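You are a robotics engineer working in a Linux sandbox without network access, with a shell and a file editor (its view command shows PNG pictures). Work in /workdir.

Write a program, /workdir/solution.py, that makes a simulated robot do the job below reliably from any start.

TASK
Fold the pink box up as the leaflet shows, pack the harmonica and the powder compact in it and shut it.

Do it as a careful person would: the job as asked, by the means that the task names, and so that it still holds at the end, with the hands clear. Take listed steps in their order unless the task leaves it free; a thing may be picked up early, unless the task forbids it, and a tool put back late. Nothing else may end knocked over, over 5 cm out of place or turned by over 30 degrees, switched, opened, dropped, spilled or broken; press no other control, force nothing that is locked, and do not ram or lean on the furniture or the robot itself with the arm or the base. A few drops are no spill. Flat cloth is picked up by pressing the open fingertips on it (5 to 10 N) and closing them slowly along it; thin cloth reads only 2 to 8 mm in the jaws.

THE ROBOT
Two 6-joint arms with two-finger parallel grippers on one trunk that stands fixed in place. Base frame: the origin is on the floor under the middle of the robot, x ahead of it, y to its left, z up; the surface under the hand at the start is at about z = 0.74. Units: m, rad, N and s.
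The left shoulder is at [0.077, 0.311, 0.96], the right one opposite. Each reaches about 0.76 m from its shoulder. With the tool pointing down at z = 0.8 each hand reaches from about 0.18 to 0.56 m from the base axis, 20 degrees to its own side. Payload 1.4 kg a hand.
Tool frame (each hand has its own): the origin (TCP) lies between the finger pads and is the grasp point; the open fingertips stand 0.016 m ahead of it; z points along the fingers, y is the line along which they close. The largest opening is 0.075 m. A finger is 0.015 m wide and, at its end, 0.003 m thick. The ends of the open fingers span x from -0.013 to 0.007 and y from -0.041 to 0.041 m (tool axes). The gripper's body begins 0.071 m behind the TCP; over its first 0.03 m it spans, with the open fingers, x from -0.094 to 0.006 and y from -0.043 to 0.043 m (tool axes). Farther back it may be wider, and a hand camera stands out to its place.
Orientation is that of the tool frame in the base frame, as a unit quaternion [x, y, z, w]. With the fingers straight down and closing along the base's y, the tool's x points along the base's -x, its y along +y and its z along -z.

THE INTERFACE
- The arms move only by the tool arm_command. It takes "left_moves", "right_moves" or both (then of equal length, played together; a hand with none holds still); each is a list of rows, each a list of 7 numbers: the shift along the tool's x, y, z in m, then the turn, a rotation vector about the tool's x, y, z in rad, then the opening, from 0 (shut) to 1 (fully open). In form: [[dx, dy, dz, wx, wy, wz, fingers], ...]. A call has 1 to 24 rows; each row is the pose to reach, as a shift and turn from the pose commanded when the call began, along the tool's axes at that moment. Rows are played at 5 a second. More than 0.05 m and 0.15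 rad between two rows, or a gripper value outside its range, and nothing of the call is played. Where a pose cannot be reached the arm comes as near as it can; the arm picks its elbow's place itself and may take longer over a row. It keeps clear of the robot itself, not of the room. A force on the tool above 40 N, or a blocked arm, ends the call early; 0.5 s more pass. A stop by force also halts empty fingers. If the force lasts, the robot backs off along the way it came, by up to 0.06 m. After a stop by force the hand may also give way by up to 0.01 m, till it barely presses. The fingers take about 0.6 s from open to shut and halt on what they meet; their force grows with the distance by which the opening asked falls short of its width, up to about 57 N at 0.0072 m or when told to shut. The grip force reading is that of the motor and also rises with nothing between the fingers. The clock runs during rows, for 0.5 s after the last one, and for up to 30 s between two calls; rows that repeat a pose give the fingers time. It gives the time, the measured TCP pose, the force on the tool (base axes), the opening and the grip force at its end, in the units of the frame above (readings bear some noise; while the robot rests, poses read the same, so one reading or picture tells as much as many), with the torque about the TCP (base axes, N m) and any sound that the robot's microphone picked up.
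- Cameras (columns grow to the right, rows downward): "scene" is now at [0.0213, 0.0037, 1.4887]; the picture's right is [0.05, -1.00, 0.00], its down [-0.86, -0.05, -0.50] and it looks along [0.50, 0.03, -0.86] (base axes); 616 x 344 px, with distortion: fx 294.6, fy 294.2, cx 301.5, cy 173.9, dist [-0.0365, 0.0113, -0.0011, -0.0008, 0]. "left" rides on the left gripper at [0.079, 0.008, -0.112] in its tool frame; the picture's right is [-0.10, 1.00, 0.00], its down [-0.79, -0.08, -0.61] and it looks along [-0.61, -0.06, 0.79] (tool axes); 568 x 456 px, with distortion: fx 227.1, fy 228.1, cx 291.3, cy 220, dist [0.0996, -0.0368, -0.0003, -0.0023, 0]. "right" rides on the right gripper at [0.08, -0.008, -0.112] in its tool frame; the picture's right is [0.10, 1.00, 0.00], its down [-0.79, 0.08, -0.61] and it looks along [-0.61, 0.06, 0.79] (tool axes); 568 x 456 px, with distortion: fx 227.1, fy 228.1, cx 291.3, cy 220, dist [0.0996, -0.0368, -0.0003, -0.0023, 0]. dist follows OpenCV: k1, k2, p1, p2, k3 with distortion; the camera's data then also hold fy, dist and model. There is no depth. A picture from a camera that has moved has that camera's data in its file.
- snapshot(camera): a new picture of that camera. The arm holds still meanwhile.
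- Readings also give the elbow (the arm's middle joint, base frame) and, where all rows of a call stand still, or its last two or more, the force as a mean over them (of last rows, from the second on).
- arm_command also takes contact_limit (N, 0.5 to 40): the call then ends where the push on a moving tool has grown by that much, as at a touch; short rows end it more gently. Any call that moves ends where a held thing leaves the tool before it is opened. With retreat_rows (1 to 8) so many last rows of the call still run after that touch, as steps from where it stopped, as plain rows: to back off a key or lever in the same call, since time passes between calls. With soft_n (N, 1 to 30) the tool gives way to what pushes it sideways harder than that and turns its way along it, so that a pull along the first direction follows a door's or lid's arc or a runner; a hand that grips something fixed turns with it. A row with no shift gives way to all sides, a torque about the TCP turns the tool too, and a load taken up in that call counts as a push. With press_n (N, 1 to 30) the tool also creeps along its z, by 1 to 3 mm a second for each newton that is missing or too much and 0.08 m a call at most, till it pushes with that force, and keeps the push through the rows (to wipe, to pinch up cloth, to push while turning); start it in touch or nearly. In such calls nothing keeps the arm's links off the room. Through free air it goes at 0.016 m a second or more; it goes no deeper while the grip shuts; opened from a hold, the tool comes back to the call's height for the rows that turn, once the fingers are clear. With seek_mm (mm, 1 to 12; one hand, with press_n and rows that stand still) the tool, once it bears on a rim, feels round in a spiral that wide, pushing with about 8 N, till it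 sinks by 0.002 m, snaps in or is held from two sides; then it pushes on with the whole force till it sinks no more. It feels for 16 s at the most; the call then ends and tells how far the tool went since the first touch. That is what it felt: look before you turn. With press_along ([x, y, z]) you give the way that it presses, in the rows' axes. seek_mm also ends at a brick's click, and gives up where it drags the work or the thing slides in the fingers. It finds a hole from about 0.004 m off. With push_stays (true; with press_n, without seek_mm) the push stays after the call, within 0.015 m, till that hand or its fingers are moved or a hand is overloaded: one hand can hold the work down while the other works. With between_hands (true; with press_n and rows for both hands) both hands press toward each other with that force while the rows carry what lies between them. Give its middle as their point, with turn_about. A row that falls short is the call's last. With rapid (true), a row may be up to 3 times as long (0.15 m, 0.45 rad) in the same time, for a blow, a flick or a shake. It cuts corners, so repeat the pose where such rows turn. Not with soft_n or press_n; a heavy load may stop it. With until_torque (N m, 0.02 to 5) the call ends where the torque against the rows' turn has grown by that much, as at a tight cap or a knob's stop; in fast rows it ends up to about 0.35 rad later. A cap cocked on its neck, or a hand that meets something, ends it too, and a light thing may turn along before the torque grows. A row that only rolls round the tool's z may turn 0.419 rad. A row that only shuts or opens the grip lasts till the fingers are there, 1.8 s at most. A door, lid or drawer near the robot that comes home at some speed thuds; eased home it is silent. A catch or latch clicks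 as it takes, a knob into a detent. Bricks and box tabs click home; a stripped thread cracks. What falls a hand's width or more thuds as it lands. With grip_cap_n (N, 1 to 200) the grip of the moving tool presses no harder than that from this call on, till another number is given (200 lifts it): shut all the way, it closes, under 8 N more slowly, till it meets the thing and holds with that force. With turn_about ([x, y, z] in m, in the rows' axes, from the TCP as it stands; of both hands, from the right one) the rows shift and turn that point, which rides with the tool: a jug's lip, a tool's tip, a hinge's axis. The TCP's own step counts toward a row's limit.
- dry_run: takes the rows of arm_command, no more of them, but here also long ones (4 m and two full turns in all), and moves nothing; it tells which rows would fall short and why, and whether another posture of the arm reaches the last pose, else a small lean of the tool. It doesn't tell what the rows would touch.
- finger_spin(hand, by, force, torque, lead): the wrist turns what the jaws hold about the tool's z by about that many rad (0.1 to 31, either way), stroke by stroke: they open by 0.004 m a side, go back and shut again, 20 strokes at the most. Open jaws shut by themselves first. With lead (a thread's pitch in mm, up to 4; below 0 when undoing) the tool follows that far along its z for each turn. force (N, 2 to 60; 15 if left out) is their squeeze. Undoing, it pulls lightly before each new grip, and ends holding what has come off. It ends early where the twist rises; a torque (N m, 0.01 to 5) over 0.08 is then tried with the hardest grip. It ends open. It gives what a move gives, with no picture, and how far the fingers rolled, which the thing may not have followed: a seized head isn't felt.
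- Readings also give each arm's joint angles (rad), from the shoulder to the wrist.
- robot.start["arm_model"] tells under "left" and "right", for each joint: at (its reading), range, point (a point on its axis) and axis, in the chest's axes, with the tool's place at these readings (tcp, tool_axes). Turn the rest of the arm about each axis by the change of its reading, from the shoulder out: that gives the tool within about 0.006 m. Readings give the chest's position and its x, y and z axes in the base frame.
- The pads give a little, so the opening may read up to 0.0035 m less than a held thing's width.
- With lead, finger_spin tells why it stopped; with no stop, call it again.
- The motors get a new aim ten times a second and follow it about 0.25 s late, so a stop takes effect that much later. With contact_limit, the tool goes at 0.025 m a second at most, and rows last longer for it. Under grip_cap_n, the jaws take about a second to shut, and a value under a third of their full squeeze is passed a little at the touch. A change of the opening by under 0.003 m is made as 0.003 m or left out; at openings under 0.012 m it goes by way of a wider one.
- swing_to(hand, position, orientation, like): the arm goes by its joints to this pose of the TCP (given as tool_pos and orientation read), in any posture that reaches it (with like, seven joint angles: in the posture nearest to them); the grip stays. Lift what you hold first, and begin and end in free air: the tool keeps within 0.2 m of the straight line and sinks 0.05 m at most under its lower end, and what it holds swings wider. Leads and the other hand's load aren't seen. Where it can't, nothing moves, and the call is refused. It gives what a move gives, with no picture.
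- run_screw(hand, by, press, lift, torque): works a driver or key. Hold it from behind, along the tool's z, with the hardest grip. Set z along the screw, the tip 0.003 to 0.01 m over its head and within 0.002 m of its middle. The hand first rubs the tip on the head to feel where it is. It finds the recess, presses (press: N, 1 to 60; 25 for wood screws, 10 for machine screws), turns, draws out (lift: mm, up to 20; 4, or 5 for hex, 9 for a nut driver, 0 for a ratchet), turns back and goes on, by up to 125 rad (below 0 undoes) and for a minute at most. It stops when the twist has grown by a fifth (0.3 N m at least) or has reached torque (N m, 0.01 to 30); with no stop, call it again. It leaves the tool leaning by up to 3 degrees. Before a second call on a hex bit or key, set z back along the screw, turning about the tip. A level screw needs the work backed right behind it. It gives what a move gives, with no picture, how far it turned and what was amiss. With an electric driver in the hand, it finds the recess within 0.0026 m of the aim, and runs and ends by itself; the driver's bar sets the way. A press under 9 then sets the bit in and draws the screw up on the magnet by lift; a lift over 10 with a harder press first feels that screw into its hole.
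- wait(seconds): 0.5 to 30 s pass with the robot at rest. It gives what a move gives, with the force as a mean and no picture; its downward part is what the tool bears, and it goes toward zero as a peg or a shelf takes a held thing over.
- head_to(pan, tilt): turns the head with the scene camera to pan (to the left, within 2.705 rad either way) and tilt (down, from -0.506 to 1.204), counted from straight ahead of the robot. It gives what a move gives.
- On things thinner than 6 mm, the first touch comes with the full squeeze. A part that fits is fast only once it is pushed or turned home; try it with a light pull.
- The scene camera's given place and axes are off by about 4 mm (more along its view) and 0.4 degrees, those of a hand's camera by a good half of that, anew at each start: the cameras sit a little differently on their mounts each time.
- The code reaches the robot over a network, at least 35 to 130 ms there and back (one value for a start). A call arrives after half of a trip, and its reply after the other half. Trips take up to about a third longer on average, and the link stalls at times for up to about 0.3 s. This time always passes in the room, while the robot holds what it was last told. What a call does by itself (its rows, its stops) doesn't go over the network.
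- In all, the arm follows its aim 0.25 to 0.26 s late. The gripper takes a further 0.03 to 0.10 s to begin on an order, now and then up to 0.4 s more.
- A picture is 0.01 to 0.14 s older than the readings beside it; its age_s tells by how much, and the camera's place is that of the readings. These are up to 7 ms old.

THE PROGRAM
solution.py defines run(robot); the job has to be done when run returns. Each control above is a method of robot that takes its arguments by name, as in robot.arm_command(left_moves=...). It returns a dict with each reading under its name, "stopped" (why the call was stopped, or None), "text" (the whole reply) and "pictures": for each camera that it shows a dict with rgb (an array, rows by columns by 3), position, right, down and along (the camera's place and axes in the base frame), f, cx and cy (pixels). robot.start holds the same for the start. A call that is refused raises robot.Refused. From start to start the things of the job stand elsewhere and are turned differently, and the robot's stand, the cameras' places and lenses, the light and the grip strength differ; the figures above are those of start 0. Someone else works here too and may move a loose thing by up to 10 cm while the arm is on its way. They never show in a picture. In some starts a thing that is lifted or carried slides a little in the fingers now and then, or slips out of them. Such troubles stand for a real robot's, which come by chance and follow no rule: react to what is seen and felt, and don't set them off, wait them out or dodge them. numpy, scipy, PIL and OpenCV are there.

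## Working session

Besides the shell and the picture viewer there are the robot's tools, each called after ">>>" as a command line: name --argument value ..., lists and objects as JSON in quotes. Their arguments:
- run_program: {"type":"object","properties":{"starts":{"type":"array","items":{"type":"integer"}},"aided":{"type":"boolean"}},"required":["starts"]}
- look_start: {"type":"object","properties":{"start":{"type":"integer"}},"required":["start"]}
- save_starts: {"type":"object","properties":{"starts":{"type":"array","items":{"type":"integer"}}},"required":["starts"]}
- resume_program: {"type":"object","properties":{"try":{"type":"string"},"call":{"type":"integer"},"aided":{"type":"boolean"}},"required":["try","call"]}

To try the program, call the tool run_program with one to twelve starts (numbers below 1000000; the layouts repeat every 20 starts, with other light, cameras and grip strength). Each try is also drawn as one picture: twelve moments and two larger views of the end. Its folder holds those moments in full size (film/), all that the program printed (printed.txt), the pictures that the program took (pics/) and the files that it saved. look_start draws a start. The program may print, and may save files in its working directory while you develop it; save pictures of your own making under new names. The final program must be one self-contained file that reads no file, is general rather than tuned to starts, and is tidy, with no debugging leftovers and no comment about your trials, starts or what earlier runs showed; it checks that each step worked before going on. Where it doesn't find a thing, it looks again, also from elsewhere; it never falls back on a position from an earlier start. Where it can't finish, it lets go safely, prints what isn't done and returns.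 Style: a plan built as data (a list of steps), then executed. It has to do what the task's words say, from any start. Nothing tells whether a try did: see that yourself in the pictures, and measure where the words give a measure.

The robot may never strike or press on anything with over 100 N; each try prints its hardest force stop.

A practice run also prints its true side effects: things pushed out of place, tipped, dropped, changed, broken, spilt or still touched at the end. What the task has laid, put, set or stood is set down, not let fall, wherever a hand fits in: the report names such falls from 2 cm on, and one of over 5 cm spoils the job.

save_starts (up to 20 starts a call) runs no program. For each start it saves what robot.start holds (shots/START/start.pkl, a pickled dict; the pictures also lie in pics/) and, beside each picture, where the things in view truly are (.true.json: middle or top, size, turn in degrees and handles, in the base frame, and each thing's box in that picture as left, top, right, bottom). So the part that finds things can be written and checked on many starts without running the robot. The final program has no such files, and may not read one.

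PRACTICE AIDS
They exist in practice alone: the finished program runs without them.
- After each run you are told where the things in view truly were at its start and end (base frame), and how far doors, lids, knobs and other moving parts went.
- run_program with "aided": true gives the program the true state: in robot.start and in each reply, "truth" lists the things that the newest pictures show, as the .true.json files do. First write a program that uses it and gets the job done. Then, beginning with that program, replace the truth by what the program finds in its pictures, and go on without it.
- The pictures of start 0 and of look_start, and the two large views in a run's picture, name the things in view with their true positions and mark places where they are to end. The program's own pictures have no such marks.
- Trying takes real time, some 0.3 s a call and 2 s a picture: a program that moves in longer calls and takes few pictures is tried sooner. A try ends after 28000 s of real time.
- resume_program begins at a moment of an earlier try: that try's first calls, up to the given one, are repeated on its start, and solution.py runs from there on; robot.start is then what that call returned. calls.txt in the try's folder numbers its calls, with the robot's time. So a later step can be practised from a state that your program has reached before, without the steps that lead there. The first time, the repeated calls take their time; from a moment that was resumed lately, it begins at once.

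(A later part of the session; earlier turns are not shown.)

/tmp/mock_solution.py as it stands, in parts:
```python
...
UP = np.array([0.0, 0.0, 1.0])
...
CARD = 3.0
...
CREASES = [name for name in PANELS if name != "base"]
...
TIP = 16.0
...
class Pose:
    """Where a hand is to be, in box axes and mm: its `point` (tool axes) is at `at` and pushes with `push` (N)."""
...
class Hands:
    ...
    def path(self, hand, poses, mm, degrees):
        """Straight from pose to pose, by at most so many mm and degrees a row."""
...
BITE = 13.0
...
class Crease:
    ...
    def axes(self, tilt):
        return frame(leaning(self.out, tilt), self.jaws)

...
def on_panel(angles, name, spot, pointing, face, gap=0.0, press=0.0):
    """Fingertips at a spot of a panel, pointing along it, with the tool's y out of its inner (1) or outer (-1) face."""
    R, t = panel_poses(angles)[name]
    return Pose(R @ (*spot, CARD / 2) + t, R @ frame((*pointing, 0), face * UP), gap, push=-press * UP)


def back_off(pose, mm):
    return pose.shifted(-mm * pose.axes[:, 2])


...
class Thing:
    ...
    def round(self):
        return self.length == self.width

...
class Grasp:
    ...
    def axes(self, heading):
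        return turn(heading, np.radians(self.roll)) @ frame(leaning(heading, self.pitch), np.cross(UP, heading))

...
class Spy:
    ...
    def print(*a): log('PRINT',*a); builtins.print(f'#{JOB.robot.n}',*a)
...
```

```bash
cd /workdir; grep -H "STOP\|PRINT" runs/126_start*/log.txt | sed 's/runs.126_start//; s/.log.txt//' | cut -c1-170; echo; for s in 702 709 717; do echo "######## $s"; sed -n '/== 19/,/== 20/p' runs/126_start$s/log.txt | grep -v "let_go" | cut -c1-140 | grep -B9 -A3 STOP | head -30; done
```

```text
700:  #215 STOP stopped in row 2 (right hand): the held thing left the tool; the commanded pose is now the measured one
700:PRINT reached the end 463
702:  #217 STOP stopped in row 2 (right hand): the held thing left the tool; the commanded pose is now the measured one
702:  #322 STOP stopped in row 5 (left hand): the force on the tool passed its limit at 40 N (the readings are from after the stop); the commanded pose is now the mea
702:PRINT Trouble while trying to fold the near wing: the left arm's move ended early: stopped in row 5 (left hand): the force on the tool passed its limit at 40 N (the r
702:PRINT reached the end 514
703:PRINT reached the end 471
705:  #93 STOP stopped in row 11 (left hand): the held thing left the tool; the commanded pose is now the measured one
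705:  #96 STOP stopped in row 2 (left hand): the held thing left the tool; the commanded pose is now the measured one
705:  #97 STOP stopped (left hand): the held thing left the tool; the commanded pose is now the measured one
705:  #235 STOP stopped in row 1 (right hand): the held thing left the tool; the commanded pose is now the measured one
705:  #238 STOP stopped in row 3 (right hand): the held thing left the tool; the commanded pose is now the measured one
705:  #239 STOP stopped (right hand): the held thing left the tool; the commanded pose is now the measured one
705:  #397 STOP stopped in row 11 (left hand): the held thing left the tool; the commanded pose is now the measured one
705:  #427 STOP stopped in row 6 (left hand): the held thing left the tool; the commanded pose is now the measured one
705:PRINT Trouble while trying to pack the harmonica: the harmonica is not in the jaws
705:PRINT reached the end 517
706:  #167 STOP stopped in row 8 (right hand): the force on the tool passed its limit at 40 N (the readings are from after the stop); the commanded pose is now the me
706:PRINT Trouble while trying to lift the inner wall's edge: the right arm's move ended early: stopped in row 8 (right hand): the force on the tool passed its limit at 4
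706:PRINT Trouble while trying to press the tabs home: the tabs do not click home
706:  #378 STOP stopped in row 5 (left hand): the force on the tool passed its limit at 40 N (the readings are from after the stop); the commanded pose is now the mea
706:PRINT Trouble while trying to fold the back wall up: the left arm's move ended early: stopped in row 5 (left hand): the force on the tool passed its limit at 40 N (th
706:PRINT Trouble while trying to fold the back wall up: the flap panel does not come off the table
706:PRINT Trouble while trying to pack the harmonica: the harmonica is not to be seen
706:PRINT Trouble while trying to pack the harmonica: the harmonica is not to be seen
706:PRINT reached the end 679
707:PRINT Trouble while trying to press the tabs home: the tabs do not click home
707:PRINT reached the end 501
709:  #288 STOP stopped in row 3 (left hand): the force on the tool passed its limit at 40 N (the readings are from after the stop); the commanded pose is now the mea
709:PRINT Trouble while trying to fold the back wall up: the left arm's move ended early: stopped in row 3 (left hand): the force on the tool passed its limit at 40 N (th
709:PRINT Trouble while trying to fold the back wall up: the flap panel does not come off the table
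709:  #391 STOP stopped in row 3 (left hand): the force on the tool passed its limit at 40 N (the readings are from after the stop); the commanded pose is now the mea
709:PRINT Trouble while trying to fold the near wing: the left arm's move ended early: stopped in row 3 (left hand): the force on the tool passed its limit at 40 N (the r
709:PRINT reached the end 587
711:  #215 STOP stopped in row 2 (right hand): the held thing left the tool; the commanded pose is now the measured one
711:  #288 STOP stopped in row 4 (left hand): the force on the tool passed its limit at 40 N (the readings are from after the stop); the commanded pose is now the mea
711:PRINT Trouble while trying to fold the back wall up: the left arm's move ended early: stopped in row 4 (left hand): the force on the tool passed its limit at 40 N (th
711:  #326 STOP stopped in row 2 (left hand): the force on the tool passed its limit at 40 N (the readings are from after the stop); the commanded pose is now the mea
711:PRINT Trouble while trying to fold the back wall up: the left arm's move ended early: stopped in row 2 (left hand): the force on the tool passed its limit at 40 N (th
711:  #364 STOP stopped in row 4 (left hand): the force on the tool passed its limit at 40 N (the readings are from after the stop); the commanded pose is now the mea
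711:PRINT Trouble while trying to fold the back wall up: the left arm's move ended early: stopped in row 4 (left hand): the force on the tool passed its limit at 40 N (th
711:PRINT Trouble while trying to fold the back wall up: the flap panel does not come off the table
711:PRINT GAVE UP 17
715:  #250 STOP stopped in row 2 (right hand): the held thing left the tool; the commanded pose is now the measured one
715:PRINT Trouble while trying to press the tabs home: the tabs do not click home
715:  #348 STOP stopped in row 4 (left hand): the force on the tool passed its limit at 40 N (the readings are from after the stop); the commanded pose is now the mea
715:PRINT Trouble while trying to fold the back wall up: the left arm's move ended early: stopped in row 4 (left hand): the force on the tool passed its limit at 40 N (th
715:PRINT Trouble while trying to fold the back wall up: the flap panel does not come off the table
715:PRINT Trouble while trying to fold the back wall up: the flap panel does not come off the table
715:  #468 STOP stopped in row 5 (left hand): the force on the tool passed its limit at 40 N (the readings are from after the stop); the commanded pose is now the mea
715:PRINT Trouble while trying to fold the back wall up: the left arm's move ended early: stopped in row 5 (left hand): the force on the tool passed its limit at 40 N (th
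715:PRINT GAVE UP 17
716:  #215 STOP stopped in row 2 (right hand): the held thing left the tool; the commanded pose is now the measured one
716:PRINT reached the end 475
717:  #126 STOP stopped in row 8 (right hand): the force on the tool passed its limit at 40 N (the readings are from after the stop); the commanded pose is now the me
717:PRINT Trouble while trying to lift the inner wall's edge: the right arm's move ended early: stopped in row 8 (right hand): the force on the tool passed its limit at 4
717:  #228 STOP stopped in row 2 (right hand): the held thing left the tool; the commanded pose is now the measured one
717:  #229 STOP stopped (right hand): the held thing left the tool; the commanded pose is now the measured one
717:  #301 STOP stopped in row 5 (left hand): the force on the tool passed its limit at 40 N (the readings are from after the stop); the commanded pose is now the mea
717:PRINT Trouble while trying to fold the back wall up: the left arm's move ended early: stopped in row 5 (left hand): the force on the tool passed its limit at 40 N (th
717:PRINT Trouble while trying to fold the back wall up: the flap panel does not come off the table
717:  #404 STOP stopped in row 4 (left hand): the force on the tool passed its limit at 40 N (the readings are from after the stop); the commanded pose is now the mea
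717:PRINT Trouble while trying to fold the near wing: the left arm's move ended early: stopped in row 4 (left hand): the force on the tool passed its limit at 40 N (the r
717:PRINT reached the end 583
718:PRINT reached the end 477

######## 702
#313 touch_down:4 l at [-64 226   2] off [-7  0 -1] o [0 2 0] F [ 4  1 19] gap 74.5 g0
#314 pry_up:10 l at [-64 227   1] off [-6  1 -2] o [0 2 0] F [-2  0 23] gap 63.6 g15
#315 pry_up:15 l at [-65 226   0] off [-4  0 -3] o [0 1 0] F [ 0 -2 25] gap 53.7 g7
#316 pry_up:17 l at [-76 226   5] off [-16   0   2] o [0 4 0] F [-2 -1 13] gap 74.3 g0
#317 pry_up:18 l at [-57 226  15] off [1 0 0] o [0 0 0] F [-1  1  0] gap 75.0 g0
#318 pry_up:21 l at [-63 224  50] off [ 2 -2  2] o [0 0 0] F [ 4 -1 -1] gap 75.0 g0
#319 l(96, 125) box(376,-21,-4) err[-7.4 -3.5 -1.4] inner=87/92 rim=93/88 w-=17/15 back=0/2
#320 touch_down:2 l at [-136  226   37] off [-1  0 -2] o [0 0 0] F [-5  1  2] gap 75.0 g0
#321 touch_down:4 l at [-134  225   17] off [ 0 -1  4] o [0 0 0] F [ 1 -2  0] gap 75.0 g0
  #322 STOP stopped in row 5 (left hand): the force on the tool passed its limit at 40 N (the readings are from after the stop); the command
  #323 swing_to left [-0.  0. -0.]
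#323 pinch_up:5 l at [-105  227   26] off [0 0 0] o [0 0 0] F [0 0 1] gap 33.2 g0
PRINT Trouble while trying to fold the near wing: the left arm's move ended early: stopped in row 5 (left hand): the force on the tool passe
######## 709
#382 touch_down:4 l at [-65 228   3] off [-7  2  0] o [0 2 0] F [ 4  2 21] gap 74.2 g0
#383 pry_up:10 l at [-62 228   3] off [-5  2  0] o [0 2 0] F [-1  1 25] gap 65.0 g17
#384 pry_up:15 l at [-61 225   2] off [ 0 -1 -1] o [ 0  1 -1] F [-1  1 26] gap 59.4 g8
#385 pry_up:17 l at [-70 226   6] off [-10   0   3] o [0 3 0] F [-2 -1 15] gap 74.2 g0
#386 pry_up:18 l at [-55 226  15] off [2 0 0] o [0 0 0] F [ 4 -2 -2] gap 74.9 g0
#387 pry_up:21 l at [-63 225  49] off [ 2 -1  1] o [0 0 0] F [ 3 -1 -1] gap 74.9 g0
#388 l(109, 140) box(368,-59,-7) err[ 4.8 -6.  -1.5] w-=18/16
#389 touch_down:2 l at [-137  227   38] off [-3  1 -1] o [0 1 0] F [-4  2  2] gap 74.9 g0
#390 touch_down:4 l at [-134  226   17] off [1 0 3] o [0 0 0] F [1 0 0] gap 74.9 g0
  #391 STOP stopped in row 3 (left hand): the force on the tool passed its limit at 40 N (the readings are from after the stop); the command
  #392 swing_to left [0. 0. 0.]
#392 pinch_up:5 l at [-103  228   19] off [0 0 0] o [0 0 0] F [ 2 -1  0] gap 47.2 g0
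PRINT Trouble while trying to fold the near wing: the left arm's move ended early: stopped in row 3 (left hand): the force on the tool passe
######## 717
#395 touch_down:4 l at [-63 228   2] off [-6  2 -1] o [0 2 0] F [ 5  1 21] gap 74.4 g0
#396 pry_up:10 l at [-63 228   2] off [-5  2 -1] o [0 2 0] F [ 0  0 25] gap 65.1 g16
#397 pry_up:15 l at [-65 226   1] off [-4  0 -2] o [0 1 0] F [-2  0 27] gap 54.9 g10
#398 pry_up:17 l at [-75 227   5] off [-14   1   2] o [0 4 0] F [-3  0 14] gap 73.8 g0
#399 pry_up:18 l at [-57 226  15] off [1 0 0] o [0 0 0] F [ 5 -2 -1] gap 74.7 g0
#400 pry_up:21 l at [-64 227  49] off [1 1 1] o [0 0 0] F [ 3 -1 -1] gap 74.7 g0
#401 l(121, 150) box(370,-99,-4) err[ 1.8 -3.2 -0.7] w-=19/14
#402 touch_down:2 l at [-137  227   37] off [-2  1  0] o [0 0 0] F [-3  2  3] gap 74.7 g0
#403 touch_down:4 l at [-134  225   17] off [ 1 -1  5] o [0 0 0] F [ 0 -1  4] gap 74.4 g0
  #404 STOP stopped in row 4 (left hand): the force on the tool passed its limit at 40 N (the readings are from after the stop); the command
  #405 swing_to left [0. 1. 0.]
#405 pinch_up:5 l at [-106  228   28] off [0 0 0] o [0 0 0] F [ 0 -1  0] gap 30.3 g0
PRINT Trouble while trying to fold the near wing: the left arm's move ended early: stopped in row 4 (left hand): the force on the tool passe
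```

```bash
cd /workdir; cat src/a_geo.py src/d_arm.py | head -120; cat dev/mock_on.sh; cat /tmp/t4.py
```

```text
import re
from contextlib import suppress
from dataclasses import dataclass, replace
from functools import cached_property

import cv2
import numpy as np
from scipy.ndimage import gaussian_filter, grey_dilation, map_coordinates, median_filter
from scipy.optimize import lsq_linear
from scipy.spatial.transform import Rotation

TABLE = 0.74
HANDS = ("left", "right")
SIDE = {"left": 1, "right": -1}
OTHER = {"left": "right", "right": "left"}
UP = np.array([0.0, 0.0, 1.0])


# ---------------------------------------------------------------- geometry

def unit(v):
    v = np.asarray(v, float)
    return v / np.linalg.norm(v)


def turn(axis, angle):
    """Rotation matrix about a unit axis."""
    x, y, z = axis
    k = np.array([[0, -z, y], [z, 0, -x], [-y, x, 0]])
    return np.eye(3) + np.sin(angle) * k + (1 - np.cos(angle)) * k @ k


def from_rotvec(v):
    angle = np.linalg.norm(v)
    return turn(np.asarray(v) / angle, angle) if angle > 1e-12 else np.eye(3)


def to_rotvec(R):
    return Rotation.from_matrix(R).as_rotvec()


def frame(z, y):
    """Tool axes with the fingers along z, closing as nearly along y as can be."""
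    z = unit(z)
    y = unit(y - z * np.dot(y, z))
    return np.c_[np.cross(y, z), y, z]


# ---------------------------------------------------------------- the arms

JOINTS = [0, 1, 3, 4, 5, 6]
STIFFNESS = np.array([80.0, 80.0, 80.0, 10.0, 10.0, 10.0])
FRICTION_LAG = np.array([0.003, 0.012, 0.006, 0.0045, 0.0065, 0.005])
NO_FLAW = np.zeros(11)


class Arm:
    """Kinematics of one arm. A flaw holds its joints' offsets, and the shift and tilt of its foot."""

    def __init__(self, start, hand):
        model = start["arm_model"][hand]
        chest, axes = np.array(start["chest position"]), np.array(start["chest axes"]).T
        self.zero = np.array(model["at"])[JOINTS]
        self.low, self.high = np.array(model["range"])[JOINTS].T
        self.points = np.array(model["point"])[JOINTS] @ axes.T + chest
        self.axes = [unit(axes @ model["axis"][j]) for j in JOINTS]
        self.tool = (Rotation.from_matrix(axes @ np.array(model["tool_axes"]).T).as_matrix(),
                     axes @ model["tcp"] + chest)

    def chain(self, q):
        """Tool axes, tool place and Jacobian at the joint angles q."""
        R, t, points, axes = np.eye(3), np.zeros(3), [], []
        for point, axis, angle in zip(self.points, self.axes, q - self.zero):
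            points.append(R @ point + t)
            axes.append(R @ axis)
            R = R @ turn(axis, angle)
            t = points[-1] - R @ point
        place, axes = R @ self.tool[1] + t, np.array(axes)
        return R @ self.tool[0], place, np.vstack([np.cross(axes, place - points).T, axes.T])

    def pose(self, q, flaw=NO_FLAW):
        R, place, _ = self.chain(q + flaw[:6])
        tilt = from_rotvec([*flaw[9:11], 0])
        return tilt @ R, self.points[0] + tilt @ (place - self.points[0]) + flaw[6:9]

    def solve(self, R, place, seed, flaw=NO_FLAW):
        """Joint readings that put the tool there, or as near as they can, and the miss in m."""
        tilt = from_rotvec([*flaw[9:11], 0])
        R, place = tilt.T @ R, self.points[0] + tilt.T @ (place - flaw[6:9] - self.points[0])
        q, weight = np.array(seed, float), np.array([1, 1, 1, 0.1, 0.1, 0.1])
        for _ in range(60):
            now, at, jacobian = self.chain(q + flaw[:6])
            miss = weight * np.r_[place - at, to_rotvec(R @ now.T)]
            damping = np.sqrt(1e-5 + 0.06 * np.linalg.norm(miss)) * np.eye(6)
            step = lsq_linear(np.vstack([weight[:, None] * jacobian, damping]), np.r_[miss, np.zeros(6)],
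                              (self.low + 0.03 - q, self.high - 0.03 - q), method="bvls").x
            if abs(step).max() < 2e-4:
                break
            q = q + step
        return q, np.linalg.norm(miss)

    def solve_afresh(self, R, place, flaw=NO_FLAW):
        ahead = place - self.points[0]
        heading = -np.arctan2(ahead[1], ahead[0])
        return min((self.solve(R, place, [heading, 0.6, 1.7, 0.8, 1.57, roll], flaw) for roll in (-1.2, 1.2)),
                   key=lambda found: found[1])
#!/bin/bash
# builds a dev program beside solution.py, for the mock only
cd /workdir; cat src/*.py dev/wrap.py dev/y1.py > /tmp/mock_solution.py
import sys; sys.path.insert(0,'/workdir/dev')
from feas import *
G['MAXCALLS']=1e9; G['Belief'].likeliest_fold=lambda *a:33
old=open('/workdir/dev/src_122/i_lid.py').read(); old=old[old.index('def tip_lid'):old.index('def brace')].replace('tip_lid','old_tip'); exec(old,G)
_g=G['gap_clutter']
for balls in (True,):
 G['gap_clutter']=_g if balls else lambda b,P:_g((b[0][:0],b[1][:0]),P)
 for f,back in (('old_tip',17),('tip_lid',8),('tip_lid',24)):
    out=[]
    for n in (6,2,3,7,9):
        M=Mock(n,G); job=G['JOB']=G['Job'](G['Spy'](M)); G['OFFSET'][:2]=OFF[n]
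        G['make_room'](job,*G['PLAN'][16].arguments); job.belief.mean[:3]=job.work_place; job.belief.mean[G['FOLD']['back']]=back
        for h in('left','right'): job.hands.park(h)
        job.hands.travel('right',G['front_grip']()); G['WORST'].clear()
        G[f](job,'left',*([G['FLAP']] if f=='fold_back' else [])); W=G['WORST']; out.append(f"{n}:c{W['clutter']} s{W['stand']} t{W['table']} h{W['high']} m{W['miss']} l{W['limit']}")
    print(balls,f,back,' | '.join(out),G['WHY']['clutter'],flush=True)
```

```bash
cd /workdir; dev/mock_on.sh; cat > /tmp/t5.py <<'E'
import sys; sys.path.insert(0,'/workdir/dev')
from feas import *
globals().update({k:G[k] for k in 'on_panel back_off Pose BITE TIP CARD CREASES leaning V U UP'.split()})
def grip(back, lid, bend, gap=0.0):
    angles = {**dict.fromkeys(CREASES,0), "back": back, "lid": lid, "flap": bend}
    return on_panel(angles, "flap", (-41, 330 - BITE), (0.9, -1), -1, gap)
def on_table(v, slope, gap,h=5): return Pose((-46, v, h), grip(0, 0, slope).axes, gap, (0, gap / 2, TIP))
def under_edge(back, bend, gap): return Pose(back_off(grip(back, 0, bend), BITE).at, grip(0, 0, 52).axes, gap, (0, (gap + CARD) / 2, TIP - BITE - 2))
np.set_printoptions(precision=1,suppress=True,linewidth=200)
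for n,p in (('out',on_table(340,62,48)),('in',on_table(321,52,40)),('u27',under_edge(0,27,30)),('u38',under_edge(2,38,12)),('g',grip(7,2,43))):
    o=np.array(p.at)-p.axes@np.array(p.point,float)
    print(n,p.axes.T.round(2).tolist())
    for x in(-13,-6,0,7):
        print('   x',x,[ (o+p.axes@np.array([x,s*(p.gap/2+t),TIP])).round(1).tolist() for s,t in((1,0),(1,3),(-1,0))])
E
cd dev; OMP_NUM_THREADS=1 python /tmp/t5.py; cd ..; grep -n "fold_back" runs/126_start7{02,03,05,07,16,18}/log.txt | cut -c14-150;  for s in 702 703 705 707 716 718; do sed -n '/== 17/,/== 18/p' runs/126_start$s/log.txt | grep -B1 "fold_back:21"| head -1; done
```

```text
out [[-0.74, -0.31, -0.59], [0.0, 0.88, -0.47], [0.67, -0.35, -0.66]]
   x -13 [[-36.3, 344.1, 12.7], [-36.3, 346.7, 11.3], [-36.3, 301.7, 35.2]]
   x -6 [[-41.5, 341.9, 8.5], [-41.5, 344.5, 7.1], [-41.5, 299.5, 31.1]]
   x 0 [[-46.0, 340.0, 5.0], [-46.0, 342.6, 3.6], [-46.0, 297.6, 27.5]]
   x 7 [[-51.2, 337.8, 0.9], [-51.2, 340.5, -0.5], [-51.2, 295.4, 23.4]]
in [[-0.74, -0.41, -0.53], [0.0, 0.79, -0.62], [0.67, -0.46, -0.59]]
   x -13 [[-36.3, 326.4, 11.9], [-36.3, 328.7, 10.0], [-36.3, 294.8, 36.5]]
   x -6 [[-41.5, 323.5, 8.2], [-41.5, 325.8, 6.3], [-41.5, 292.0, 32.8]]
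   x 0 [[-46.0, 321.0, 5.0], [-46.0, 323.4, 3.2], [-46.0, 289.5, 29.6]]
   x 7 [[-51.2, 318.1, 1.3], [-51.2, 320.5, -0.5], [-51.2, 286.6, 25.9]]
u27 [[-0.74, -0.41, -0.53], [0.0, 0.79, -0.62], [0.67, -0.46, -0.59]]
   x -13 [[-30.0, 318.8, 22.1], [-30.0, 321.1, 20.3], [-30.0, 295.1, 40.6]]
   x -6 [[-35.2, 315.9, 18.4], [-35.2, 318.3, 16.6], [-35.2, 292.3, 36.9]]
   x 0 [[-39.7, 313.4, 15.3], [-39.7, 315.8, 13.4], [-39.7, 289.8, 33.7]]
   x 7 [[-44.9, 310.5, 11.6], [-44.9, 312.9, 9.7], [-44.9, 286.9, 30.1]]
u38 [[-0.74, -0.41, -0.53], [0.0, 0.79, -0.62], [0.67, -0.46, -0.59]]
   x -13 [[-30.0, 312.7, 38.2], [-30.0, 315.1, 36.3], [-30.0, 303.2, 45.6]]
   x -6 [[-35.2, 309.8, 34.5], [-35.2, 312.2, 32.6], [-35.2, 300.4, 41.9]]
   x 0 [[-39.7, 307.3, 31.3], [-39.7, 309.7, 29.5], [-39.7, 297.9, 38.7]]
   x 7 [[-44.9, 304.5, 27.6], [-44.9, 306.8, 25.8], [-44.9, 295.0, 35.0]]
g [[-0.74, -0.41, -0.53], [0.0, 0.79, -0.62], [0.67, -0.46, -0.59]]
   x -13 [[-31.3, 305.5, 67.9], [-31.3, 307.9, 66.0], [-31.3, 305.5, 67.9]]
   x -6 [[-36.5, 302.7, 64.2], [-36.5, 305.0, 62.3], [-36.5, 302.7, 64.2]]
   x 0 [[-41.0, 300.2, 61.0], [-41.0, 302.6, 59.2], [-41.0, 300.2, 61.0]]
   x 7 [[-46.2, 297.3, 57.3], [-46.2, 299.7, 55.5], [-46.2, 297.3, 57.3]]
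t702/log.txt:266:#286 fold_back:18 l at [-47 340  55] off [-1  0  0] o [0 0 0] F [-1  1  3] gap 47.9 g0
t702/log.txt:270:#290 fold_back:21 l at [-39 296  66] off [ 2 -4  5] o [-2  0  0] F [ 3  0 -4] gap 2.0 g49
t702/log.txt:271:#292 fold_back:24 l at [-35  61 237] off [ 6  3 -3] o [-1 -1  2] F [ 2  4 -4] gap 2.2 g49
t702/log.txt:272:#294 fold_back:26 l at [-74 289 178] off [0 1 0] o [0 0 0] F [ 2  0 -2] gap 40.1 g0
t703/log.txt:260:#278 fold_back:18 l at [-48 340  53] off [-2  0 -2] o [0 0 0] F [0 0 3] gap 48.0 g0
t703/log.txt:264:#282 fold_back:21 l at [-38 297  66] off [ 3 -3  5] o [-1 -1  0] F [ 2 -1 -4] gap 2.2 g58
t703/log.txt:265:#284 fold_back:24 l at [-36  56 240] off [ 5 -2 -1] o [-1  0  1] F [ 1  6 -3] gap 2.0 g58
t703/log.txt:266:#286 fold_back:26 l at [-72 289 182] off [2 0 4] o [ 0 -1  0] F [ 3 -2  0] gap 40.0 g0
t705/log.txt:286:#306 fold_back:18 l at [-44 339  51] off [ 2 -1 -4] o [-1  0  0] F [-1  1  2] gap 47.9 g0
t705/log.txt:290:#310 fold_back:21 l at [-38 297  62] off [ 3 -4  1] o [-2  0  0] F [ 3 -3 -3] gap 2.3 g34
t705/log.txt:291:#312 fold_back:24 l at [-38  64 238] off [ 3  6 -2] o [ 0 -1  1] F [ 1  4 -4] gap 2.3 g34
t705/log.txt:292:#314 fold_back:26 l at [-75 290 175] off [ 0  1 -3] o [0 0 0] F [ 1 -2 -4] gap 40.3 g0
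t707/log.txt:285:#309 fold_back:18 l at [-47 340  55] off [-1  0  0] o [0 0 0] F [0 0 2] gap 47.9 g0
t707/log.txt:289:#313 fold_back:21 l at [-39 299  63] off [ 2 -2  2] o [-1  0  0] F [ 1 -1 -2] gap 2.1 g57
t707/log.txt:290:#315 fold_back:24 l at [-36  57 239] off [ 5 -1 -2] o [-1 -1  1] F [ 2  5 -2] gap 2.1 g57
t707/log.txt:291:#317 fold_back:26 l at [-74 289 178] off [0 0 0] o [1 0 0] F [ 0 -3 -2] gap 40.0 g0
t716/log.txt:252:#271 fold_back:18 l at [-47 337  53] off [-1 -3 -2] o [0 0 0] F [0 0 3] gap 47.6 g0
t716/log.txt:256:#275 fold_back:21 l at [-38 298  66] off [ 3 -2  5] o [-1 -1  0] F [ 1 -1 -2] gap 2.0 g58
t716/log.txt:257:#277 fold_back:24 l at [-37  57 240] off [ 4 -1  0] o [-1  0  1] F [ 1  3 -3] gap 2.0 g58
t716/log.txt:258:#279 fold_back:26 l at [-75 289 180] off [0 0 2] o [1 0 0] F [ 0 -3 -2] gap 40.2 g0
t718/log.txt:268:#285 fold_back:18 l at [-47 340  53] off [-1  0 -2] o [0 0 0] F [1 0 0] gap 47.6 g0
t718/log.txt:272:#289 fold_back:21 l at [-38 300  65] off [3 0 4] o [-1  0  0] F [ 1 -2 -3] gap 2.6 g16
t718/log.txt:273:#291 fold_back:24 l at [-32  58 241] off [9 0 0] o [-1 -1  1] F [ 0  5 -2] gap 2.6 g16
t718/log.txt:274:#293 fold_back:26 l at [-74 292 180] off [1 3 2] o [ 0 -1  0] F [ 2  0 -2] gap 39.6 g0
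#289 touch_down:4 l at [-44 341   8] off [2 1 3] o [ 0 -1  0] F [-1  2  1] gap 47.9 g0
#281 touch_down:4 l at [-44 339   9] off [ 2 -1  4] o [0 0 0] F [-1  1  0] gap 48.0 g0
#309 touch_down:4 l at [-44 338   7] off [ 2 -2  2] o [-1 -1  0] F [-4  2  4] gap 47.5 g0
#312 touch_down:4 l at [-45 340   6] off [1 0 1] o [0 0 0] F [ 0  1 -2] gap 47.9 g0
#274 touch_down:4 l at [-48 340   7] off [-2  0  2] o [0 0 0] F [0 1 1] gap 47.6 g0
#288 touch_down:4 l at [-47 338   8] off [-1 -2  3] o [-1  0  0] F [-1  1  1] gap 47.6 g0
```

```bash
cd /workdir; grep -H "Trouble" runs/1{11,12,17,20,21,22}_start*/printed.txt | sed 's/runs.//; s/.printed.txt//; s/Trouble while trying to//; s/(the readings.*//; s/the force on the tool passed its limit at//' | cut -c1-150; sed -n '/def likeliest_fold/,/^    def evid/p' src/e_belief.py
```

```text
111_start202: make room for the blank: the harmonica is not to be seen
111_start202: make room for the blank: the harmonica is not to be seen
111_start202: make room for the blank: the harmonica is not to be seen
111_start202: make room for the blank: the harmonica is not to be seen
111_start212: press the tabs home: the tabs do not click home
117_start302: pack the powder compact: the powder compact is not in the jaws
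117_start303: pack the powder compact: the powder compact is not to be seen
117_start303: pack the powder compact: the powder compact is not to be seen
117_start307: pack the powder compact: the powder compact is not in the jaws
117_start314: fold the far wing: the wing+ panel does not stay up
117_start317: press the tabs home: the tabs do not click home
117_start318: fold the near wing: the left arm's move ended early: stopped in row 5 (left hand):  40 N 
120_start404: roll the inner wall in: the right arm's move ended early: stopped in row 1 (right hand): the held thing left the tool; the commanded pos
120_start406: make room for the blank: the powder compact is not in the jaws
120_start406: pack the powder compact: the powder compact is not in the jaws
120_start407: fold the near wing: the left arm's move ended early: stopped in row 3 (left hand):  40 N 
120_start407: fold the near wing: the left arm's move ended early: stopped in row 2 (left hand):  40 N 
120_start414: pack the powder compact: the powder compact is not in the jaws
121_start500: fold the near wing: the left arm's move ended early: stopped in row 3 (left hand):  40 N 
121_start505: pack the harmonica: the harmonica is not in the jaws
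121_start508: fold the far wing: the left arm's move ended early: stopped in row 7 (left hand): the arm was blocked; the commanded pose is now the mea
121_start516: pack the powder compact: the powder compact is not in the jaws
121_start516: pack the powder compact: the right arm's move ended early: stopped in row 5 (right hand):  40 N 
122_start603: fold the far wing: the left arm's move ended early: stopped in row 7 (left hand): the arm was blocked; the commanded pose is now the mea
122_start610: lift the inner wall's edge: the right arm's move ended early: stopped in row 8 (right hand):  40 N 
122_start610: fold the near wing: the left arm's move ended early: stopped in row 3 (left hand):  40 N 
122_start613: roll the inner wall in: the right arm's move ended early: stopped in row 4 (left hand):  40 N 
    def likeliest_fold(self, camera, view, q, name):
        return max(range(2, 90, 6), key=lambda angle: (self.silhouette(camera, view, q, name, angle) * view.card_or_wood).sum())

    def see_fingertips(self, hand, views):
        """Corrects a hand camera's mount by where the open fingertips show in its pictures."""
        bright = np.median([view.bright for view in views], 0).astype(np.float32)
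        for side in (-1, 1):
            def pixel(state):
                axes, offset = self.mounted(hand, self.mounts[hand], state)
                return views[0].pixels((np.array([6, side * 38.6, 16]) - offset * 1000) @ axes)

            found = dark_tip(bright, pixel(self.mean))
            if found is not None:
                steps = 1e-3 * FIRST_SIGMA
                slope = np.array([pixel(self.mean + e) - pixel(self.mean) for e in np.diag(steps)]).T / steps
                gain = self.cov @ slope.T @ np.linalg.inv(slope @ self.cov @ slope.T + 0.4 ** 2 * np.eye(2))
                self.mean = self.mean + gain @ (found - pixel(self.mean))
                self.cov = self.cov - gain @ slope @ self.cov

    def search_box(self, view):
        """Seeks the box all over the table in a scene picture, by its silhouette. True if it is there."""
        place = self.camera("scene", view, None, self.mean)
        signs = view.from_above(view.card_or_wood, place)
        state, best = self.mean.copy(), (0, None)
        model = self.model("scene", view, None)
        for turns in (np.arange(-np.pi, np.pi, 0.12), np.arange(-0.1, 0.11, 0.025)):
            state[PART["box"]] = centre = (0.38, 0, 0) if best[1] is None else best[1]
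            best = (0, None)
            for yaw in centre[2] + turns:
                state[PART["box"].stop - 1] = yaw
                shape = (view.from_above(view.draw_box(*model(state), scale=1)[0], place) > 0.5).astype(np.uint8)
                pattern = 2.0 * shape - cv2.dilate(shape, np.ones((9, 9)))
                scores = cv2.matchTemplate(np.pad(signs, 70), pattern.astype(np.float32), cv2.TM_CCORR)
                shift = (np.array(np.unravel_index(scores.argmax(), scores.shape)) - 70) * MAP_CELL
                score = scores.max() / max(abs(pattern).sum(), 1)
                if score > best[0]:
                    best = (score, (*(centre[:2] + shift), yaw))
            if best[0] < 0.35:
                return False
        self.reset(PART["box"], best[1], FIRST_SIGMA[PART["box"]])
        return Truegrep: runs/112_start*/printed.txt: No such file or directory
```

```bash
cd /workdir; for s in 700 702 703 705 706 707 709 716 717 718; do echo "## $s"; sed -n '/== 19/,/== 22/p' runs/126_start$s/log.txt | grep -B3 "pinch_up:5" | grep -v "touch_down:2\|^--\|swing" | sed -E 's/box\([^)]*\) err\[[^]]*\]//; s/inner=[0-9/]* *//; s/rim=[0-9/]* *//' | cut -c1-110 | paste -sd' ' | sed 's/pinch_up:5/P/g; s/touch_down:4/T/g' | sed -E 's/ o \[[^]]*\]//g; s/ +/ /g' | cut -c1-520; done
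```

```text
## 700
#304 l(103, 126) w-=17/14 back=0/2 #306 T l at [-135 226 17] off [0 0 5] F [ 0 -1 3] gap 74.9 g0 #307 P l at [-45 224 44] off [ 3 -2 1] F [-3 0 7] gap 2.3 g30 #331 l(72, 100) w+=16/13 #333 T l at [136 226 19] off [1 0 7] F [1 0 2] gap 74.7 g0 #335 P l at [ 43 225 44] off [-5 -1 0] F [ 1 -1 3] gap 2.1 g57 #359 l(88, 135) flap=16/13 #361 T l at [-40 338 17] off [0 1 5] F [0 2 2] gap 74.5 g0 #363 P l at [-39 246 41] off [ 1 -1 0] F [-3 3 7] gap 2.1 g54
## 702
#321 T l at [-134 225 17] off [ 0 -1 4] F [ 1 -2 0] gap 75.0 g0 #322 STOP stopped in row 5 (left hand): the force on the tool passed its limit at 40 N (the readings are fro #323 P l at [-105 227 26] off [0 0 0] F [0 0 1] gap 33.2 g0 #355 l(100, 132) w-=23/14 #357 T l at [-137 226 18] off [-2 0 6] F [1 1 2] gap 75.0 g0 #358 P l at [-57 223 36] off [-9 -3 -8] F [-7 0 3] gap 2.0 g54 #382 l(93, 111) w+=15/15 back=0/1 #384 T l at [134 227 18] off [0 1 4] F [ 3 -1 1] gap 74.6 g0 #386 P l at [ 45 224 44] off [-3 -2 0] F [
## 703
#311 l(109, 152) w-=18/14 #313 T l at [-136 226 17] off [-1 0 4] F [ 2 -3 0] gap 74.6 g0 #314 P l at [-48 223 44] off [ 2 -3 2] F [-1 -1 7] gap 2.8 g11 #339 s(231, 293) #341 T l at [134 227 17] off [-1 1 5] F [0 1 3] gap 74.9 g0 #343 P l at [ 41 228 47] off [-7 2 4] F [-2 -3 8] gap 2.3 g25 #367 l(76, 131) flap=13/13 w-=98/102 #369 T l at [-40 338 17] off [0 1 5] F [0 1 4] gap 74.9 g0 #371 P l at [-38 244 45] off [ 2 -3 3] F [-2 1 8] gap 2.3 g27
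## 705
#339 l(76, 121) w-=18/14 back=0/2 #341 T l at [-133 225 16] off [ 2 -1 4] F [0 0 3] gap 74.9 g0 #342 P l at [-45 224 43] off [ 3 -2 0] F [-3 0 5] gap 2.6 g11 #366 l(87, 128) w+=15/14 #368 T l at [136 226 17] off [1 0 5] F [ 3 -1 1] gap 74.9 g0 #370 P l at [ 44 225 43] off [-4 -1 -1] F [0 0 6] gap 2.0 g52 #396 T l at [-39 337 16] off [1 0 4] F [0 0 1] gap 74.9 g0 #397 STOP stopped in row 11 (left hand): the held thing left the tool; the commanded pose is now the measure #400 P l at [-38 246 43] off [ 2 -2 1] F [-2 0
## 706
#478 l(73, 96) w-=18/15 #480 T l at [-135 225 17] off [ 0 -1 4] F [0 0 3] gap 74.9 g0 #481 P l at [-47 224 44] off [ 2 -2 0] F [-5 0 6] gap 2.0 g53 #529 l(103, 128) w+=17/13 #531 T l at [133 226 17] off [-2 0 6] F [-7 4 2] gap 74.9 g0 #533 P l at [ 42 227 44] off [-7 1 0] F [-1 -1 10] gap 2.0 g53 #557 l(81, 126) #559 T l at [-40 337 17] off [0 0 5] F [0 0 4] gap 74.5 g0 #561 P l at [-39 243 46] off [ 1 -4 5] F [-2 1 9] gap 2.0 g48
## 707
#342 l(110, 151) w-=17/13 back=0/1 #344 T l at [-135 226 17] off [0 0 5] F [-2 -2 5] gap 74.8 g0 #345 P l at [-43 225 45] off [ 5 -1 1] F [-3 0 8] gap 2.1 g38 #369 l(94, 130) w+=16/14 w-=98/103 #371 T l at [136 227 18] off [1 1 6] F [0 0 2] gap 75.0 g0 #373 P l at [ 43 226 44] off [-5 0 1] F [ 0 -1 5] gap 2.0 g57 #397 l(67, 135) flap=11/14 w-=98/103 #399 T l at [-41 337 17] off [-1 0 5] F [0 1 4] gap 74.8 g0 #401 P l at [-39 242 46] off [ 1 -6 4] F [-3 -2 9] gap 2.0 g56
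## 709
#390 T l at [-134 226 17] off [1 0 3] F [1 0 0] gap 74.9 g0 #391 STOP stopped in row 3 (left hand): the force on the tool passed its limit at 40 N (the readings are fro #392 P l at [-103 228 19] off [0 0 0] F [ 2 -1 0] gap 47.2 g0 #426 l(109, 143) w-=26/14 #428 T l at [-136 226 17] off [-1 0 4] F [ 0 -1 3] gap 74.9 g0 #429 P l at [-58 225 31] off [ -8 -2 -11] F [-7 2 2] gap 2.0 g46 #454 s(191, 251) w-=86/98 #456 T l at [134 226 17] off [-1 0 5] F [-7 2 1] gap 74.6 g0 #458 P l at [ 41 226 47] off [-7 0 4] F [-5 0 11
## 716
#304 l(108, 148) w-=18/14 back=0/2 #306 T l at [-135 225 17] off [ 0 -1 5] F [2 0 4] gap 74.9 g0 #307 P l at [-45 225 43] off [ 3 -1 -1] F [-3 -2 6] gap 2.0 g54 #343 l(118, 163) w+=17/13 w-=98/104 #345 T l at [135 226 18] off [0 0 6] F [ 4 -1 2] gap 74.9 g0 #347 P l at [ 44 225 43] off [-5 -1 -1] F [0 0 7] gap 2.3 g15 #371 l(71, 147) flap=13/13 w-=98/104 #373 T l at [-40 337 17] off [0 1 5] F [-1 0 2] gap 74.9 g0 #375 P l at [-38 244 44] off [ 2 -3 2] F [-1 0 10] gap 2.0 g58
## 717
#403 T l at [-134 225 17] off [ 1 -1 5] F [ 0 -1 4] gap 74.4 g0 #404 STOP stopped in row 4 (left hand): the force on the tool passed its limit at 40 N (the readings are fro #405 P l at [-106 228 28] off [0 0 0] F [ 0 -1 0] gap 30.3 g0 #423 l(114, 145) w-=28/32 #425 T l at [-131 227 28] off [-2 1 0] F [ 2 -2 -1] gap 74.4 g0 #426 P l at [-51 226 45] off [-1 -1 3] F [-3 0 8] gap 1.8 g59 #451 s(209, 288) #453 T l at [132 227 18] off [-3 1 5] F [-5 3 2] gap 75.0 g0 #455 P l at [ 44 224 43] off [-4 -2 0] F [0 0 6] gap 2.
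## 718
#318 l(119, 120) w-=17/14 back=0/1 #320 T l at [-136 226 17] off [-2 0 5] F [ 0 -2 3] gap 74.8 g0 #321 P l at [-45 223 43] off [ 4 -3 0] F [-5 2 8] gap 2.0 g34 #345 l(146, 156) w+=15/15 #347 T l at [136 226 17] off [1 0 4] F [0 1 2] gap 74.8 g0 #349 P l at [ 45 226 46] off [-4 0 2] F [-1 -1 9] gap 2.0 g50 #373 l(77, 102) flap=11/13 w-=97/102 #375 T l at [-40 337 17] off [0 0 5] F [3 1 2] gap 74.8 g0 #377 P l at [-40 245 46] off [ 0 -3 4] F [-1 2 8] gap 1.8 g50
```

```bash
cd /workdir; ls runs/126_start711 | head -20; grep -il "hardest" -r runs/126_start711 | head; grep -h "40 N" runs/126_start7*/calls.txt | cut -c1-250 | head; grep -h "STOP.*40 N" runs/126_start711/log.txt | head -1
```

```text
calls.txt
film
film.png
log.txt
looks.pkl
pics
printed.txt
solution.py
state_0.pkl
state_115.pkl
state_121.pkl
state_137.pkl
state_152.pkl
state_161.pkl
state_177.pkl
state_18.pkl
state_186.pkl
state_206.pkl
state_224.pkl
state_238.pkl
  #288 STOP stopped in row 4 (left hand): the force on the tool passed its limit at 40 N (the readings are from after the stop); the commanded pose is now the mea
```

```bash
cd /workdir; for s in 700 702 703 705 706 707 709 716 717 718; do echo "## $s $(sed -n '/== 22/,/== 23/p' runs/126_start$s/log.txt | grep -o 'back=[-0-9/]*' | tail -1)"; sed -n '/== 25/,$p' runs/126_start$s/log.txt | grep -A1 "tip_lid" | grep -v "tip_lid\|^--" | sed -E 's/box\([^)]*\)//; s/inner=[0-9/]* *//; s/rim=[0-9/]* *//; s/#[0-9]+ +//; s/(harm|powd)\[.*//' | paste -sd'|' | sed -E 's/ +/ /g' | cut -c1-420; done; sed -n '/== 23/,/== 25/p' runs/126_start706/log.txt | grep -v "let_go" | cut -c1-170 | head -70
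```

```text
## 700 back=6/7
||||lid=3|lid=5 back=58|lid=7 back=73|back=90|lid=18|lid=26
## 702 back=8/7
||||lid=3|lid=5 back=58|lid=7 back=73|lid=8 back=90|lid=18|lid=27
## 703 back=7/7
||||lid=3|lid=5 back=59|lid=7 back=74|lid=8 back=90|lid=19|lid=26
## 705 back=7/7
||||lid=3|lid=5 back=58|lid=7 back=73|back=90|lid=18|lid=27
## 706 back=7/7
||||lid=3|lid=5 back=58|lid=6 back=73|lid=9 back=90|lid=19|lid=27
## 707 back=7/7
||||lid=3|lid=5 back=59|lid=7 back=73|lid=8 back=90|lid=18|lid=27
## 709 back=7/5
||||lid=3|lid=4 back=58|lid=6 back=73|lid=9 back=90|lid=18|lid=27
## 716 back=16/11
||||lid=3|lid=7 back=57|lid=11 back=71 |lid=14 back=87|lid=19 back=90|lid=27
## 717 back=7/6
||||lid=3|lid=5 back=58|lid=6 back=73|lid=8 back=90|lid=19|lid=27
## 718 back=7/6
||||lid=3 |lid=5 back=58|lid=6 back=73|lid=8 back=90|lid=18|lid=27
== 23 pack the harmonica @576 t=1000.4
    seek [550.5 143.5  89.4]
#581 s(206, 306) box(372,-104,-6) err[-1.8  0.1  0.1] rim=82/88 inner=97/92
    best_grasp (-91, 8, 7)
#583 take:6 l at [153 264  74] off [-1  0  0] o [0 0 0] F [-2  1  2] gap 75.0 g0
    seek [554.5 143.   98. ]
#585 take:18 l at [156 264  33] off [-1 -1  1] o [0 0 0] F [2 0 1] gap 58.9 g0
#586 take:20 l at [159 263   9] off [ 1 -1  1] o [0 0 0] F [0 0 1] gap 58.9 g0
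#587 take:21 l at [157 264   6] off [-1 -1  0] o [0 0 0] F [0 0 2] gap 18.6 g20
#588 carry:4 l at [156 264 107] off [-1  0 -3] o [0 0 0] F [-2  2 -2] gap 18.6 g20
#590 pack:9 l at [-1 30 94] off [-1  1 -2] o [0 0 0] F [ 8 -7 -1] gap 18.6 g21
#591 l(124, 154) box(372,-104,-6) err[-0.5 -1.2 -0.1] rim=82/88 inner=97/92 w-=92/101 w+=98/102 harm[369. -74. 841.]y174t91
#592 set_down:4 l at [-2 30 20] off [-2  1 -3] o [1 0 0] F [-1  0  0] gap 18.6 g20
#593 set_down:7 l at [-2 31  8] off [-2  2  0] o [1 0 0] F [-3  3  3] gap 18.6 g20
#594 set_down:8 l at [-1 32  7] off [-1  3  0] o [1 0 0] F [-2  3  1] gap 41.2 g0
#595 set_down:10 l at [ -7  39 116] off [ 2  1 -2] o [0 0 0] F [-1  0 -2] gap 41.2 g0
#597 s(186, 296) box(371,-106,-6) err[-1.3 -0.3 -0.2] rim=82/88 inner=97/92 harm[370. -76. 756.]y174t90
    seek None
    seek None
    seek None
PRINT Trouble while trying to pack the harmonica: the harmonica is not to be seen
  #603 swing_to left [ 0.  0. -0.]
  #604 swing_to right [ 0.  0. -0.]
#606 s(202, 293) box(371,-106,-6) err[-0.9 -0.2  0. ] rim=82/88 inner=97/92
    seek None
    seek None
    seek None
PRINT Trouble while trying to pack the harmonica: the harmonica is not to be seen
  #612 swing_to left [0. 0. 0.]
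  #613 swing_to right [ 0. -0.  0.]
#615 s(180, 276) box(371,-106,-6) err[-1.2 -0.2 -0.2] rim=82/88 inner=97/92
    seek [370.5 -74.    0. ]
== 24 pack the powder compact @616 t=1056.3
    seek [ 556.5 -207.5    0. ]
#618 s(188, 277) box(371,-106,-6) err[-1.4 -0.2 -0.1] rim=82/88 inner=97/92
    best_grasp (0, 16, 0)
#620 take:6 r at [196 -82  69] off [ 0 -1  0] o [0 0 0] F [ 0 -1  1] gap 75.0 g0
    seek [ 559. -208.    0.]
#622 take:18 r at [199 -82  29] off [-1  0  0] o [0 0 0] F [0 0 1] gap 75.0 g0
#623 take:20 r at [200 -81   5] off [1 0 1] o [0 0 0] F [0 0 2] gap 75.0 g0
#624 take:21 r at [199 -82   5] off [0 0 0] o [0 0 0] F [-4 -2  2] gap 55.2 g20
#625 carry:4 r at [196 -83 104] off [-3 -1 -6] o [0 1 0] F [ 0  0 -3] gap 55.2 g21
#627 pack:9 r at [ -1 -25  94] off [-1  0 -1] o [0 0 0] F [1 0 2] gap 55.2 g20
#628 r(81, 137) box(371,-106,-6) err[0.4 5.  0.5] rim=82/88 inner=97/92 powd[ 367. -135.  838.]y100t1
#629 set_down:4 r at [ -2 -26  22] off [-2 -1 -1] o [0 0 0] F [ 1 -1  0] gap 55.2 g19
#630 set_down:7 r at [ -5 -28   7] off [-5 -3 -1] o [-1  1  0] F [ 0 -1  5] gap 55.2 g20
#631 set_down:8 r at [ -8 -28   7] off [-8 -3  0] o [-1  2  0] F [-1 -1  3] gap 70.1 g0
#632 set_down:10 r at [ -1 -25 118] off [-1  0  0] o [0 1 0] F [-1  0 -1] gap 70.1 g0
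#634 s(203, 294) box(373,-106,-6) err[-1.9 -0.5  0.1] rim=82/88 inner=97/92 powd[ 366. -132.  751.]y100
    seek [ 367.5 -131.     0. ]
== 25 shut the lid @635 t=1086.9
```

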